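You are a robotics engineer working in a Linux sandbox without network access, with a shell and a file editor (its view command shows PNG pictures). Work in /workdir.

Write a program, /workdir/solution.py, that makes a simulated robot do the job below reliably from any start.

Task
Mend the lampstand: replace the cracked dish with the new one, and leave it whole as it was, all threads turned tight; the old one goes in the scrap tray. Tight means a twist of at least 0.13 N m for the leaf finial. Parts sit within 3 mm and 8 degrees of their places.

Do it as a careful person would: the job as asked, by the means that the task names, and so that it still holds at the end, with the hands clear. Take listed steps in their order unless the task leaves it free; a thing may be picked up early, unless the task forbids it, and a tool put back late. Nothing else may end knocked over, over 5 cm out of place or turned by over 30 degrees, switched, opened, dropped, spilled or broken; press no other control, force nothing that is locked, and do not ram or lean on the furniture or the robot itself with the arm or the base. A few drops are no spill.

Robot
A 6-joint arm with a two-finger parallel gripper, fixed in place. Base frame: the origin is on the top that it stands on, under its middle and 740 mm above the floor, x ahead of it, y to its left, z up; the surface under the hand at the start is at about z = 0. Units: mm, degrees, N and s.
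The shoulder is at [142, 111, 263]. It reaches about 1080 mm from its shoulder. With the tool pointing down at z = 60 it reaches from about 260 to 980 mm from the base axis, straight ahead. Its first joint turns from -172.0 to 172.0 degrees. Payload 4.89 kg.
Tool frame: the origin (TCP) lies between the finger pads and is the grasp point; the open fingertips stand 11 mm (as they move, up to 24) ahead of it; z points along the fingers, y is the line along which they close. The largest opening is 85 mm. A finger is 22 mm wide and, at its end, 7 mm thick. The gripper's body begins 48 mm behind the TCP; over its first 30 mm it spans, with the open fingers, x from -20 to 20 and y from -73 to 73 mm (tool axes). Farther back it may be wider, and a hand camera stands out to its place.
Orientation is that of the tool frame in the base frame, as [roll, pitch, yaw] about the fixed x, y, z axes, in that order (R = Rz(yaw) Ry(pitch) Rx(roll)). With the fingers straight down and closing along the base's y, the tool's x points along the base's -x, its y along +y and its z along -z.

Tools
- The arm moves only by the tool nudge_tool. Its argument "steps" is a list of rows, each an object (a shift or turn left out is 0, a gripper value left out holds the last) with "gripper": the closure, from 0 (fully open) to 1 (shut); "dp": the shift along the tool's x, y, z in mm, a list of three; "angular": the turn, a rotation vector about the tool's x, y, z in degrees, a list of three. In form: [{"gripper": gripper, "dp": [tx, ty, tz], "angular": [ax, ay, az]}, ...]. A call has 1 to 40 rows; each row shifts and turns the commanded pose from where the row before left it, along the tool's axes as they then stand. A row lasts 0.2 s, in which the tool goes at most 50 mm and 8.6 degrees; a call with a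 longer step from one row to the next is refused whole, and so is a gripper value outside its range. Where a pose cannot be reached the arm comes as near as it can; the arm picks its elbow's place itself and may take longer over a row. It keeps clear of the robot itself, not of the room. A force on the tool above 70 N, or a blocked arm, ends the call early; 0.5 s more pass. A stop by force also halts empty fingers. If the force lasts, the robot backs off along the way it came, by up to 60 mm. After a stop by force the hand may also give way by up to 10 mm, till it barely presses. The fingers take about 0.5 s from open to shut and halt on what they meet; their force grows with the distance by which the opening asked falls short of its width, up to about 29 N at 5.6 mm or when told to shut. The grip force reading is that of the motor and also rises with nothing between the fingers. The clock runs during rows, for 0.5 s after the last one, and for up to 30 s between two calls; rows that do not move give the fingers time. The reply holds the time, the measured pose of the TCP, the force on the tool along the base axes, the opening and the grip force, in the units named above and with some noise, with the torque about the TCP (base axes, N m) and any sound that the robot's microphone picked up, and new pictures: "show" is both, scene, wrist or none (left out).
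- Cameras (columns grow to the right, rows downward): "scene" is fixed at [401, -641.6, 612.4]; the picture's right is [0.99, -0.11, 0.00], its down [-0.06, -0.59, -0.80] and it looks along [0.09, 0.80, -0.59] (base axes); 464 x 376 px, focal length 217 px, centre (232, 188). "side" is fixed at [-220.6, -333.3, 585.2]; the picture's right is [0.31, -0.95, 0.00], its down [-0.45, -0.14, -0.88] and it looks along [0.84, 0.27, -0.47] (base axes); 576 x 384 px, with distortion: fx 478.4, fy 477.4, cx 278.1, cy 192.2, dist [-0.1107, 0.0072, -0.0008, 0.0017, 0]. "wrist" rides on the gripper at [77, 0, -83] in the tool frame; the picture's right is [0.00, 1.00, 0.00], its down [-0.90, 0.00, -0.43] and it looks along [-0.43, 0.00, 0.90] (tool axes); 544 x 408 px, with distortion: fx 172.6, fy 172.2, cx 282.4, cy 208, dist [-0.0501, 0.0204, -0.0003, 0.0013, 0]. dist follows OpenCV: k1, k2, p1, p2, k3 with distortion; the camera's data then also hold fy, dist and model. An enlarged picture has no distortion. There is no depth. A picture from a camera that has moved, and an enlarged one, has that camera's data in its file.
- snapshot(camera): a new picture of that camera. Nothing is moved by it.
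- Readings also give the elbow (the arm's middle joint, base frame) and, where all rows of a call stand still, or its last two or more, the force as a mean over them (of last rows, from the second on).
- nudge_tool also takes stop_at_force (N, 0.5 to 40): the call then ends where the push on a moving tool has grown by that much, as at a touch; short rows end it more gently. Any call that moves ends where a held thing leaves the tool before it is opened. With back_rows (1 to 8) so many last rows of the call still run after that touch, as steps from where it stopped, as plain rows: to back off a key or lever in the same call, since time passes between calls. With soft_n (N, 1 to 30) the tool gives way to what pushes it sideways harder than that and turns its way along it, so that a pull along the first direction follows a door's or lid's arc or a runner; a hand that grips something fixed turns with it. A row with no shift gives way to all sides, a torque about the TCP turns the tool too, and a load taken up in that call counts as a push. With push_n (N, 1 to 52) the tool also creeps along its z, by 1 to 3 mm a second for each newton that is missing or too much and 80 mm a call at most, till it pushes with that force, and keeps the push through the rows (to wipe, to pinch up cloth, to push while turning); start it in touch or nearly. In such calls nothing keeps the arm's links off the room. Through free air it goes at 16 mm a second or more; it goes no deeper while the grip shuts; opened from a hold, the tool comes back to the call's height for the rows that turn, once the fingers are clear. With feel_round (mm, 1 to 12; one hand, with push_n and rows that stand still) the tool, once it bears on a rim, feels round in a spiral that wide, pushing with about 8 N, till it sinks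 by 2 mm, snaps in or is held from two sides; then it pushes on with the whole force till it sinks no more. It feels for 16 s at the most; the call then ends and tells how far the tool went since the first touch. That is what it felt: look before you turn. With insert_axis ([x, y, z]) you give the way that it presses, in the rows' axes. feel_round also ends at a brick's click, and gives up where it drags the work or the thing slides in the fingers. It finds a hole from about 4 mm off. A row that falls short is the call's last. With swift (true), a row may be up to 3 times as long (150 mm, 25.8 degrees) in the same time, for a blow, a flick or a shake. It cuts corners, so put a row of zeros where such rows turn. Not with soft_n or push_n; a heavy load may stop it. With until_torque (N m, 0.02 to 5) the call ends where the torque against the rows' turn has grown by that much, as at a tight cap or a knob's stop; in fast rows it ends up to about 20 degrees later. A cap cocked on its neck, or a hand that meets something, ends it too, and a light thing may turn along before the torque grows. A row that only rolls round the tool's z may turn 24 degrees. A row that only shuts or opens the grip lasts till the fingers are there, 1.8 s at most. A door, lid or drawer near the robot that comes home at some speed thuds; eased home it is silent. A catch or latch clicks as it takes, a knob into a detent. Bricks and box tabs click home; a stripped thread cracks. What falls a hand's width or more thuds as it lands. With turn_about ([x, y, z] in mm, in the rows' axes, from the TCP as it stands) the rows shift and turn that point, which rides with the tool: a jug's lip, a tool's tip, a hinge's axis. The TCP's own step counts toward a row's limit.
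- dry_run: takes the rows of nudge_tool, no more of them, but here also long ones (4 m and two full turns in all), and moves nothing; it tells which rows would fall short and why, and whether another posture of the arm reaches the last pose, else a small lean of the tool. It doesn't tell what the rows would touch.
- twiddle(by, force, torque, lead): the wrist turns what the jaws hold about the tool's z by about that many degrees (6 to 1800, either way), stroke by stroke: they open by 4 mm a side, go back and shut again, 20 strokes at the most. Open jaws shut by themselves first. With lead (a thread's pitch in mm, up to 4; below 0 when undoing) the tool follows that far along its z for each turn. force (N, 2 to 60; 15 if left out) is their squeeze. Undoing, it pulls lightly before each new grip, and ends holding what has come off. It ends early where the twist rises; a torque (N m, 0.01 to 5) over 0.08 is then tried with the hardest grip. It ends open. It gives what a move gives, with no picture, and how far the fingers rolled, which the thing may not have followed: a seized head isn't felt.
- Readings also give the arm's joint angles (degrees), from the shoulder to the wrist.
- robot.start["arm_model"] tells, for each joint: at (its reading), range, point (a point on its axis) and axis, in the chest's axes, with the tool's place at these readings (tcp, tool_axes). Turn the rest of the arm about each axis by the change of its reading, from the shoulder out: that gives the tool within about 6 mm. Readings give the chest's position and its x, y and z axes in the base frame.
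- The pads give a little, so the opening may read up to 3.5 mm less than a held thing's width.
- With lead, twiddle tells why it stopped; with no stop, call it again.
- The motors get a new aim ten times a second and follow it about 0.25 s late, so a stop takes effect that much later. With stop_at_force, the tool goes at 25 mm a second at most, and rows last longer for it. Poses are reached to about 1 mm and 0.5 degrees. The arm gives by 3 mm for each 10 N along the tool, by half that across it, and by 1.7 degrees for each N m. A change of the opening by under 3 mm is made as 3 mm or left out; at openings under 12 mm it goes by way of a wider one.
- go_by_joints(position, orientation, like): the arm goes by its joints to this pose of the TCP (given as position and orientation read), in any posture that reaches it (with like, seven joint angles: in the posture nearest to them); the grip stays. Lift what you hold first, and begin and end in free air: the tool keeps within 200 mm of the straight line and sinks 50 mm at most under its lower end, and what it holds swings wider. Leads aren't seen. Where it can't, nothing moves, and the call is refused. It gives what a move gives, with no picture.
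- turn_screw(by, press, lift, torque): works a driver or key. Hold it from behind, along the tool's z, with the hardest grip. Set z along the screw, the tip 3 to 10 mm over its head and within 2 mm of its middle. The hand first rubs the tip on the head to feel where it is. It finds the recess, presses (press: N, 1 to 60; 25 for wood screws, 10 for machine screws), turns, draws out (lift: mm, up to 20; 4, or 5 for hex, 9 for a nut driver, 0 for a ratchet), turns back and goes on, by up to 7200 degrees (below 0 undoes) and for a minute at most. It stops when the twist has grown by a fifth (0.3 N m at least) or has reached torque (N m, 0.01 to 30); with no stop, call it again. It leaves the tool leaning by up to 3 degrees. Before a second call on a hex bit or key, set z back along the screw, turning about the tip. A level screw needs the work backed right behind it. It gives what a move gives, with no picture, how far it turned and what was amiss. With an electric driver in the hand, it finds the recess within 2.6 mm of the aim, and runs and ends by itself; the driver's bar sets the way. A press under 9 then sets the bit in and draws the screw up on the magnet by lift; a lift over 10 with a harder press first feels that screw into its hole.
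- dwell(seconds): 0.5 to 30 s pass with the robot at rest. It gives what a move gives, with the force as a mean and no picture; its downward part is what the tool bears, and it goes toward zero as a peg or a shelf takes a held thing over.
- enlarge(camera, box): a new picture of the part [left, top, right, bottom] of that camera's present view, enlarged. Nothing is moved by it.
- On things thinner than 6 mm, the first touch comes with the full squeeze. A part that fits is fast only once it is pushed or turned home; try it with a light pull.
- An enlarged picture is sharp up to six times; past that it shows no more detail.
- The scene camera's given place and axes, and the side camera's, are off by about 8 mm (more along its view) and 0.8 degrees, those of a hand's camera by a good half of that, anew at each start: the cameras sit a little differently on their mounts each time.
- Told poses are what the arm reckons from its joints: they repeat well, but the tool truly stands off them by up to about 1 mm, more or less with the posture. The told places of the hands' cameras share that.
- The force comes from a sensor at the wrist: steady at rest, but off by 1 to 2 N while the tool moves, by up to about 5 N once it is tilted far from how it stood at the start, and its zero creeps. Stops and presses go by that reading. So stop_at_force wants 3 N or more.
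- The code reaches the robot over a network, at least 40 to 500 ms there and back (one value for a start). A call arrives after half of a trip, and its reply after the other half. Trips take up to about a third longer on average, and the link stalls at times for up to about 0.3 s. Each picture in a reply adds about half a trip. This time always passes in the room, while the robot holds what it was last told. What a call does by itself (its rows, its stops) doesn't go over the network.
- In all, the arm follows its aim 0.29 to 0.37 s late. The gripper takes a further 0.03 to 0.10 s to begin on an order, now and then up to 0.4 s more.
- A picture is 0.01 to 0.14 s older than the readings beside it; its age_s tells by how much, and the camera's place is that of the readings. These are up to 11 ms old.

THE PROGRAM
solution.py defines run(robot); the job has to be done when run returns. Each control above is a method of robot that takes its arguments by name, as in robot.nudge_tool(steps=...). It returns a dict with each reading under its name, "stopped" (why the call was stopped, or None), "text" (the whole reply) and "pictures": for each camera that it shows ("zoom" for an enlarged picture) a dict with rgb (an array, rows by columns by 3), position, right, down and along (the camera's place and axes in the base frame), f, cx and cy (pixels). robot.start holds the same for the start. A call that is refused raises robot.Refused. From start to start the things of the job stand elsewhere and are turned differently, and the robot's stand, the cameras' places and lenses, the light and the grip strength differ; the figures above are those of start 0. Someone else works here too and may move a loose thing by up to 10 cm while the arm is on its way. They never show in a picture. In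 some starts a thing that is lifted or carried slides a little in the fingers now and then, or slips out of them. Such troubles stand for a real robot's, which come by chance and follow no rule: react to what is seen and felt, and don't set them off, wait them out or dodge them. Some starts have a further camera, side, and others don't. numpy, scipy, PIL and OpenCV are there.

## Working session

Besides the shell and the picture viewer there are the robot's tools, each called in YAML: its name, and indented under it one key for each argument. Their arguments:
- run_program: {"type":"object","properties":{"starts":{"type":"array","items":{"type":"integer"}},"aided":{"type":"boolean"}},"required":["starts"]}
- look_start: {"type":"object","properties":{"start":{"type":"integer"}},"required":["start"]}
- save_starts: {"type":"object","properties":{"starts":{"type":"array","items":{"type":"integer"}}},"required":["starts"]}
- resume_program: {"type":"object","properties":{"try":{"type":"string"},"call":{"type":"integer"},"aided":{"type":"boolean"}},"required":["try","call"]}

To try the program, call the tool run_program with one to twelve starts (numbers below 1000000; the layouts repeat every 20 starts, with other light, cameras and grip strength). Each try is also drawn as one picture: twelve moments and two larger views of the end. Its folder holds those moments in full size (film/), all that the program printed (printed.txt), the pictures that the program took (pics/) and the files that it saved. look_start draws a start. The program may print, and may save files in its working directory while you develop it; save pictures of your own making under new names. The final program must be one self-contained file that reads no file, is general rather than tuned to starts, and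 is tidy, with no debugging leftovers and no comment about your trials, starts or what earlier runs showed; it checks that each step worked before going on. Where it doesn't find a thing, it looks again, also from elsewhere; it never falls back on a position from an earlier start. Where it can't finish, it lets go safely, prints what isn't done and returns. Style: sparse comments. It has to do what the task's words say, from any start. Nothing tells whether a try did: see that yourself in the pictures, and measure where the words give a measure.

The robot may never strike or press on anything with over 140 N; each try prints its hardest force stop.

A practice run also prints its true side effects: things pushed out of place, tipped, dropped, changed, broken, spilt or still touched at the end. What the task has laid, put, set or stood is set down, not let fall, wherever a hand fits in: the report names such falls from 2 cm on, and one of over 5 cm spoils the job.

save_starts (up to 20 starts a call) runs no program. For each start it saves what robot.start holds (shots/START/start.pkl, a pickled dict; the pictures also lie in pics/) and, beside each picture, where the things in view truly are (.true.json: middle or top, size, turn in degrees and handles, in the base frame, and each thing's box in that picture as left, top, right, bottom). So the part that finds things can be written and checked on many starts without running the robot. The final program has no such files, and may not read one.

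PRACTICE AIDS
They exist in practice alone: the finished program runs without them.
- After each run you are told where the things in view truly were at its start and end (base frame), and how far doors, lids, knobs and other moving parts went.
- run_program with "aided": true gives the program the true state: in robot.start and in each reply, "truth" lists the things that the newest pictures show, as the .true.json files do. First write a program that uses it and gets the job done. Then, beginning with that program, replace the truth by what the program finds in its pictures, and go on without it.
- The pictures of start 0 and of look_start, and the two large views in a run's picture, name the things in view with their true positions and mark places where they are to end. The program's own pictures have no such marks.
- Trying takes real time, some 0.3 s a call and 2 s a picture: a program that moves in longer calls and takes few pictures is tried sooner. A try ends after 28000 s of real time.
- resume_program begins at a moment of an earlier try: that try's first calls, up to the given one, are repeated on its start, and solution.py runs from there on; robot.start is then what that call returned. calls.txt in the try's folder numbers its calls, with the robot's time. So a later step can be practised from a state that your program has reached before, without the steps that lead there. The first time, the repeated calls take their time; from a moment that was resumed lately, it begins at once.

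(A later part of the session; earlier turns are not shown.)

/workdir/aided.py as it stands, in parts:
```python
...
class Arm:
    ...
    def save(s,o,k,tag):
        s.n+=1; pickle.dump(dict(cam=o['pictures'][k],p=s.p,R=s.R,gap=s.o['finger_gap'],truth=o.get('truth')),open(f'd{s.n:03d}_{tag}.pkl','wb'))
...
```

run_program:
  starts: [5000,5001,5002,5003,5004,5005,5006,5007,5008,5009]

```text
start 5000: the program ran to its end; ended at 691 s after 381 calls; force stops 0; side effects: none; picture: runs/035_start5000/film.png
truly, at the start (base frame, mm): new dish middle [833.0, -119.0, 12.0], turned -90.0 degrees; vase stem middle [600.0, -90.0, 128.0], turned 0.0 degrees; small wick dish middle [600.0, -90.0, 160.0], turned 0.0 degrees; leaf finial middle [600.0, -90.0, 199.0], turned 0.0 degrees; cracked dish middle [600.0, -90.0, 94.0], turned 0.0 degrees; scrap tray top [800.0, 55.0, 4.0], turned 0.0 degrees; leaflet middle [418.0, 140.0, 133.0], turned -10.0 degrees; lamp foot middle [600.0, -90.0, 90.0], turned 0.0 degrees; scrap tray middle [800.0, 55.0, 9.0], turned 0.0 degrees
truly, at the end (base frame, mm): new dish middle [600.0, -90.0, 94.0], turned -98.0 degrees; vase stem middle [599.0, -91.0, 128.0], turned 29.0 degrees; small wick dish middle [599.0, -91.0, 160.0], turned -22.0 degrees; leaf finial middle [599.0, -90.0, 199.0], turned -179.0 degrees; cracked dish middle [801.0, 55.0, 16.0], turned -98.0 degrees; scrap tray top [800.0, 55.0, 4.0], turned 0.0 degrees; scrap tray middle [800.0, 55.0, 9.0], turned 0.0 degrees
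Done: new dish on, finial tight at 0.30 N m, cracked dish in the tray

start 5001: the program ran to its end; ended at 722 s after 395 calls; force stops 0; side effects: none; picture: runs/035_start5001/film.png
truly, at the start (base frame, mm): new dish middle [683.0, -469.0, 12.0], turned -143.0 degrees; vase stem middle [538.0, -240.0, 128.0], turned -45.0 degrees; small wick dish middle [538.0, -240.0, 160.0], turned -45.0 degrees; leaf finial middle [538.0, -240.0, 199.0], turned -45.0 degrees; cracked dish middle [537.0, -240.0, 94.0], turned -45.0 degrees; scrap tray top [781.0, -279.0, 4.0], turned -45.0 degrees; leaflet middle [741.0, 39.0, 133.0], turned -46.0 degrees
truly, at the end (base frame, mm): new dish middle [537.0, -241.0, 94.0], turned -127.0 degrees; vase stem middle [537.0, -241.0, 128.0], turned -69.0 degrees; small wick dish middle [537.0, -241.0, 160.0], turned -68.0 degrees; leaf finial middle [537.0, -240.0, 199.0], turned -43.0 degrees; cracked dish middle [786.0, -278.0, 16.0], turned -157.0 degrees; scrap tray top [781.0, -279.0, 4.0], turned -45.0 degrees; scrap tray middle [781.0, -279.0, 9.0], turned -45.0 degrees
new dish: it isn't where it should be; looking again
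Done: new dish on, finial tight at 0.27 N m, cracked dish in the tray

start 5002: the program ran to its end; ended at 702 s after 383 calls; force stops 0; side effects: none; picture: runs/035_start5002/film.png
truly, at the start (base frame, mm): new dish middle [709.0, -403.0, 12.0], turned -128.0 degrees; vase stem middle [573.0, -205.0, 128.0], turned -45.0 degrees; small wick dish middle [573.0, -205.0, 160.0], turned -45.0 degrees; leaf finial middle [573.0, -205.0, 199.0], turned -45.0 degrees; cracked dish middle [573.0, -205.0, 94.0], turned -45.0 degrees; scrap tray top [817.0, -244.0, 4.0], turned -45.0 degrees; leaflet middle [694.0, 95.0, 133.0], turned -56.0 degrees; lamp foot middle [573.0, -205.0, 90.0], turned -45.0 degrees
truly, at the end (base frame, mm): new dish middle [573.0, -204.0, 94.0], turned -122.0 degrees; vase stem middle [573.0, -204.0, 128.0], turned -80.0 degrees; small wick dish middle [573.0, -203.0, 160.0], turned -16.0 degrees; leaf finial middle [572.0, -204.0, 199.0], turned -43.0 degrees; cracked dish middle [821.0, -242.0, 16.0], turned -172.0 degrees; scrap tray top [817.0, -244.0, 4.0], turned -45.0 degrees; scrap tray middle [817.0, -244.0, 9.0], turned -45.0 degrees
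Done: new dish on, finial tight at 0.31 N m, cracked dish in the tray

start 5003: the program ran to its end; ended at 716 s after 380 calls; force stops 0; side effects: none; picture: runs/035_start5003/film.png
truly, at the start (base frame, mm): new dish middle [540.0, -534.0, 12.0], turned 170.0 degrees; vase stem middle [502.0, -276.0, 128.0], turned -45.0 degrees; small wick dish middle [502.0, -276.0, 160.0], turned -45.0 degrees; leaf finial middle [502.0, -276.0, 199.0], turned -45.0 degrees; cracked dish middle [502.0, -276.0, 94.0], turned -45.0 degrees; scrap tray top [746.0, -314.0, 4.0], turned -45.0 degrees
truly, at the end (base frame, mm): new dish middle [502.0, -275.0, 94.0], turned -174.0 degrees; vase stem middle [502.0, -275.0, 128.0], turned 46.0 degrees; small wick dish middle [502.0, -275.0, 160.0], turned -84.0 degrees; leaf finial middle [502.0, -275.0, 199.0], turned -44.0 degrees; cracked dish middle [751.0, -312.0, 16.0], turned 104.0 degrees; scrap tray top [746.0, -314.0, 4.0], turned -45.0 degrees; scrap tray middle [746.0, -314.0, 9.0], turned -45.0 degrees
Done: new dish on, finial tight at 0.28 N m, cracked dish in the tray

start 5004: the program ran to its end; ended at 718 s after 390 calls; force stops 0; side effects: none; picture: runs/035_start5004/film.png
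truly, at the start (base frame, mm): new dish middle [617.0, -383.0, 12.0], turned 107.0 degrees; vase stem middle [537.0, -169.0, 128.0], turned -45.0 degrees; small wick dish middle [537.0, -169.0, 160.0], turned -45.0 degrees; leaf finial middle [537.0, -169.0, 199.0], turned -45.0 degrees; cracked dish middle [537.0, -169.0, 94.0], turned -45.0 degrees; scrap tray top [781.0, -208.0, 4.0], turned -45.0 degrees; lamp foot middle [537.0, -169.0, 90.0], turned -45.0 degrees
truly, at the end (base frame, mm): new dish middle [536.0, -169.0, 94.0], turned 122.0 degrees; vase stem middle [535.0, -168.0, 128.0], turned -105.0 degrees; small wick dish middle [535.0, -169.0, 160.0], turned -83.0 degrees; leaf finial middle [536.0, -169.0, 199.0], turned -45.0 degrees; cracked dish middle [784.0, -209.0, 16.0], turned -67.0 degrees; scrap tray top [781.0, -208.0, 4.0], turned -45.0 degrees; scrap tray middle [781.0, -208.0, 9.0], turned -45.0 degrees
Done: new dish on, finial tight at 0.30 N m, cracked dish in the tray

start 5005: the program ran to its end; ended at 844 s after 425 calls; force stops 0; side effects: none; picture: runs/035_start5005/film.png
truly, at the start (base frame, mm): new dish middle [551.0, -454.0, 12.0], turned -121.0 degrees; vase stem middle [538.0, -240.0, 128.0], turned -45.0 degrees; small wick dish middle [538.0, -240.0, 160.0], turned -45.0 degrees; leaf finial middle [538.0, -240.0, 199.0], turned -45.0 degrees; cracked dish middle [537.0, -240.0, 94.0], turned -45.0 degrees; scrap tray top [781.0, -279.0, 4.0], turned -45.0 degrees; lamp foot middle [537.0, -240.0, 90.0], turned -45.0 degrees; leaflet middle [749.0, 42.0, 133.0], turned -45.0 degrees
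truly, at the end (base frame, mm): new dish middle [538.0, -240.0, 94.0], turned -111.0 degrees; vase stem middle [538.0, -240.0, 128.0], turned -15.0 degrees; small wick dish middle [538.0, -240.0, 160.0], turned -7.0 degrees; leaf finial middle [538.0, -240.0, 199.0], turned -41.0 degrees; cracked dish middle [786.0, -278.0, 16.0], turned -91.0 degrees; scrap tray top [781.0, -279.0, 4.0], turned -45.0 degrees; scrap tray middle [781.0, -279.0, 9.0], turned -45.0 degrees
leaf finial: a part slipped out of the fingers; looking again
leaf finial: a part slipped out of the fingers; looking again
Done: new dish on, finial tight at 0.31 N m, cracked dish in the tray

start 5006: the program ran to its end; ended at 795 s after 385 calls; force stops 0; side effects: none; picture: runs/035_start5006/film.png
truly, at the start (base frame, mm): new dish middle [665.0, -450.0, 12.0], turned 179.0 degrees; vase stem middle [537.0, -240.0, 128.0], turned -45.0 degrees; small wick dish middle [537.0, -240.0, 160.0], turned -45.0 degrees; leaf finial middle [537.0, -240.0, 199.0], turned -45.0 degrees; cracked dish middle [537.0, -240.0, 94.0], turned -45.0 degrees; scrap tray top [781.0, -279.0, 4.0], turned -45.0 degrees
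truly, at the end (base frame, mm): new dish middle [537.0, -241.0, 94.0], turned -173.0 degrees; vase stem middle [537.0, -241.0, 128.0], turned -78.0 degrees; small wick dish middle [537.0, -240.0, 160.0], turned -6.0 degrees; leaf finial middle [537.0, -240.0, 199.0], turned 135.0 degrees; cracked dish middle [785.0, -279.0, 16.0], turned 132.0 degrees; scrap tray top [781.0, -279.0, 4.0], turned -45.0 degrees; scrap tray middle [781.0, -279.0, 9.0], turned -45.0 degrees
Done: new dish on, finial tight at 0.30 N m, cracked dish in the tray

start 5007: the program ran to its end; ended at 890 s after 463 calls; force stops 0; side effects: none; picture: runs/035_start5007/film.png
truly, at the start (base frame, mm): new dish middle [589.0, -385.0, 12.0], turned 93.0 degrees; vase stem middle [502.0, -134.0, 128.0], turned -45.0 degrees; small wick dish middle [502.0, -134.0, 160.0], turned -45.0 degrees; leaf finial middle [502.0, -134.0, 199.0], turned -45.0 degrees; cracked dish middle [502.0, -134.0, 94.0], turned -45.0 degrees; scrap tray top [746.0, -173.0, 4.0], turned -45.0 degrees; lamp foot middle [502.0, -134.0, 90.0], turned -45.0 degrees; leaflet middle [620.0, 204.0, 133.0], turned -51.0 degrees
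truly, at the end (base frame, mm): new dish middle [502.0, -134.0, 94.0], turned 49.0 degrees; vase stem middle [501.0, -135.0, 128.0], turned -21.0 degrees; small wick dish middle [502.0, -134.0, 160.0], turned -74.0 degrees; leaf finial middle [501.0, -134.0, 199.0], turned 138.0 degrees; cracked dish middle [748.0, -174.0, 16.0], turned 8.0 degrees; scrap tray top [746.0, -173.0, 4.0], turned -45.0 degrees; scrap tray middle [746.0, -173.0, 9.0], turned -45.0 degrees
new dish: a part slipped out of the fingers; looking again
new dish: it didn't go down to its seat; looking again
Done: new dish on, finial tight at 0.31 N m, cracked dish in the tray

start 5008: the program ran to its end; ended at 764 s after 380 calls; force stops 0; side effects: none; picture: runs/035_start5008/film.png
truly, at the start (base frame, mm): new dish middle [701.0, -510.0, 12.0], turned 84.0 degrees; vase stem middle [608.0, -240.0, 128.0], turned -45.0 degrees; small wick dish middle [608.0, -240.0, 160.0], turned -45.0 degrees; leaf finial middle [608.0, -240.0, 199.0], turned -45.0 degrees; cracked dish middle [608.0, -240.0, 94.0], turned -45.0 degrees; scrap tray top [852.0, -279.0, 4.0], turned -45.0 degrees; leaflet middle [695.0, 45.0, 133.0], turned -55.0 degrees
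truly, at the end (base frame, mm): new dish middle [608.0, -240.0, 94.0], turned 113.0 degrees; vase stem middle [609.0, -240.0, 128.0], turned -76.0 degrees; small wick dish middle [608.0, -240.0, 160.0], turned -84.0 degrees; leaf finial middle [608.0, -240.0, 199.0], turned -43.0 degrees; cracked dish middle [855.0, -278.0, 16.0], turned -98.0 degrees; scrap tray top [852.0, -279.0, 4.0], turned -45.0 degrees; scrap tray middle [852.0, -279.0, 9.0], turned -45.0 degrees
Done: new dish on, finial tight at 0.30 N m, cracked dish in the tray

start 5009: the program ran to its end; ended at 782 s after 381 calls; force stops 0; side effects: none; picture: runs/035_start5009/film.png
truly, at the start (base frame, mm): new dish middle [803.0, -201.0, 12.0], turned -99.0 degrees; vase stem middle [600.0, -90.0, 128.0], turned 0.0 degrees; small wick dish middle [600.0, -90.0, 160.0], turned 0.0 degrees; leaf finial middle [600.0, -90.0, 199.0], turned 0.0 degrees; cracked dish middle [600.0, -90.0, 94.0], turned 0.0 degrees; scrap tray top [800.0, 55.0, 4.0], turned 0.0 degrees; lamp foot middle [600.0, -90.0, 90.0], turned 0.0 degrees; scrap tray middle [800.0, 55.0, 9.0], turned 0.0 degrees; leaflet middle [454.0, 247.0, 133.0], turned 3.0 degrees
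truly, at the end (base frame, mm): new dish middle [599.0, -91.0, 94.0], turned -98.0 degrees; vase stem middle [599.0, -89.0, 128.0], turned -67.0 degrees; small wick dish middle [599.0, -90.0, 160.0], turned -47.0 degrees; leaf finial middle [599.0, -90.0, 199.0], turned 180.0 degrees; cracked dish middle [799.0, 56.0, 16.0], turned -127.0 degrees; scrap tray top [800.0, 55.0, 4.0], turned 0.0 degrees; scrap tray middle [800.0, 55.0, 9.0], turned 0.0 degrees
Done: new dish on, finial tight at 0.32 N m, cracked dish in the tray
```

```bash
cd /workdir && md5sum solution.py final_c.py runs/035_start5009/solution.py && grep -nE "#" solution.py | cut -c1-110 | grep -v -- "-----"; echo; cat runs/03[45]_start*/printed.txt | grep -c slipped; grep -l slipped runs/03[45]_start*/printed.txt | wc -l; cat runs/03[45]_start*/printed.txt | grep -c "go down"; cat runs/03[45]_start*/printed.txt | grep -c "isn't where"; cat runs/03[45]_start*/printed.txt | grep -o "at 0\.[0-9]*" | sort | sed -n '1p;$p'; python - <<'EOF'
from PIL import Image
a=[Image.open(f'/workdir/runs/{r}/film.png').crop((0,600,1280,1000)).resize((960,300)) for r in ('034_start4015','035_start5007')]
m=Image.new('RGB',(960,600)); m.paste(a[0],(0,0)); m.paste(a[1],(0,300)); m.save('/workdir/v/a.png')
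EOF
```

```text
833f1fa47280d4f520747d776205d113  solution.py
833f1fa47280d4f520747d776205d113  final_c.py
833f1fa47280d4f520747d776205d113  runs/035_start5009/solution.py
18:GRIP_DEPTH = 18.0  # how far ahead of the TCP the pads bear on a part
200:    seat: float  # height of its underside on the lamp
201:    hold: float  # height of the grip above its underside
202:    tilt: float  # of the hand, so that the rod passes beside the palm
205:    waists: list  # lower end, upper end and width of the round pieces to take it by when it has fallen
541:    if shape.leaf is not None:  # too little of the finial shows to tell its distance, so a plain slide is
643:    ROAM = 290.0  # farther than this from the line between base and lamp, it may be a wall
651:        self.finial = upright(UP * PARTS[FINIAL].seat)  # relative to the lamp
727:        self.load = None  # the held part's shape and its pose in the tool frame
839:FOUND = 0.48  # the agreement from which a fit is believed
1057:TIGHT, TIGHTEST = 0.2, 0.3  # N m: well over the 0.13 asked, and too little to turn the lamp
1058:STEEPEST = 62.0  # the most that the hand leans
1059:WINDUP = 24.0  # degrees past whole turns from where the thread takes to where it is tight
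1350:        if yielding and abs(turned) > 150:  # the thread's axis lies midway between the ends of half a tu

12
5
2
5
at 0.26
at 0.32
```

View /workdir/v/a.png

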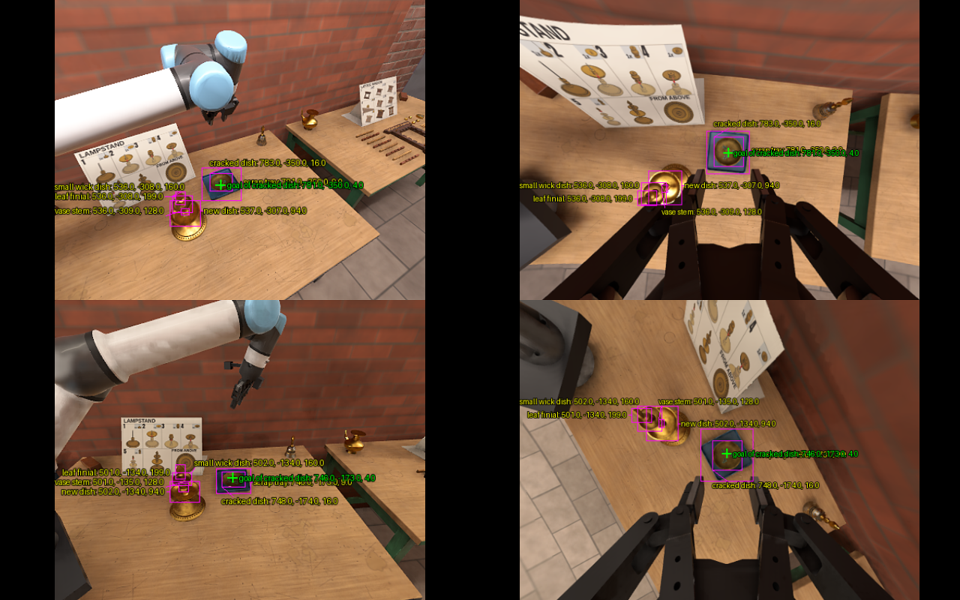

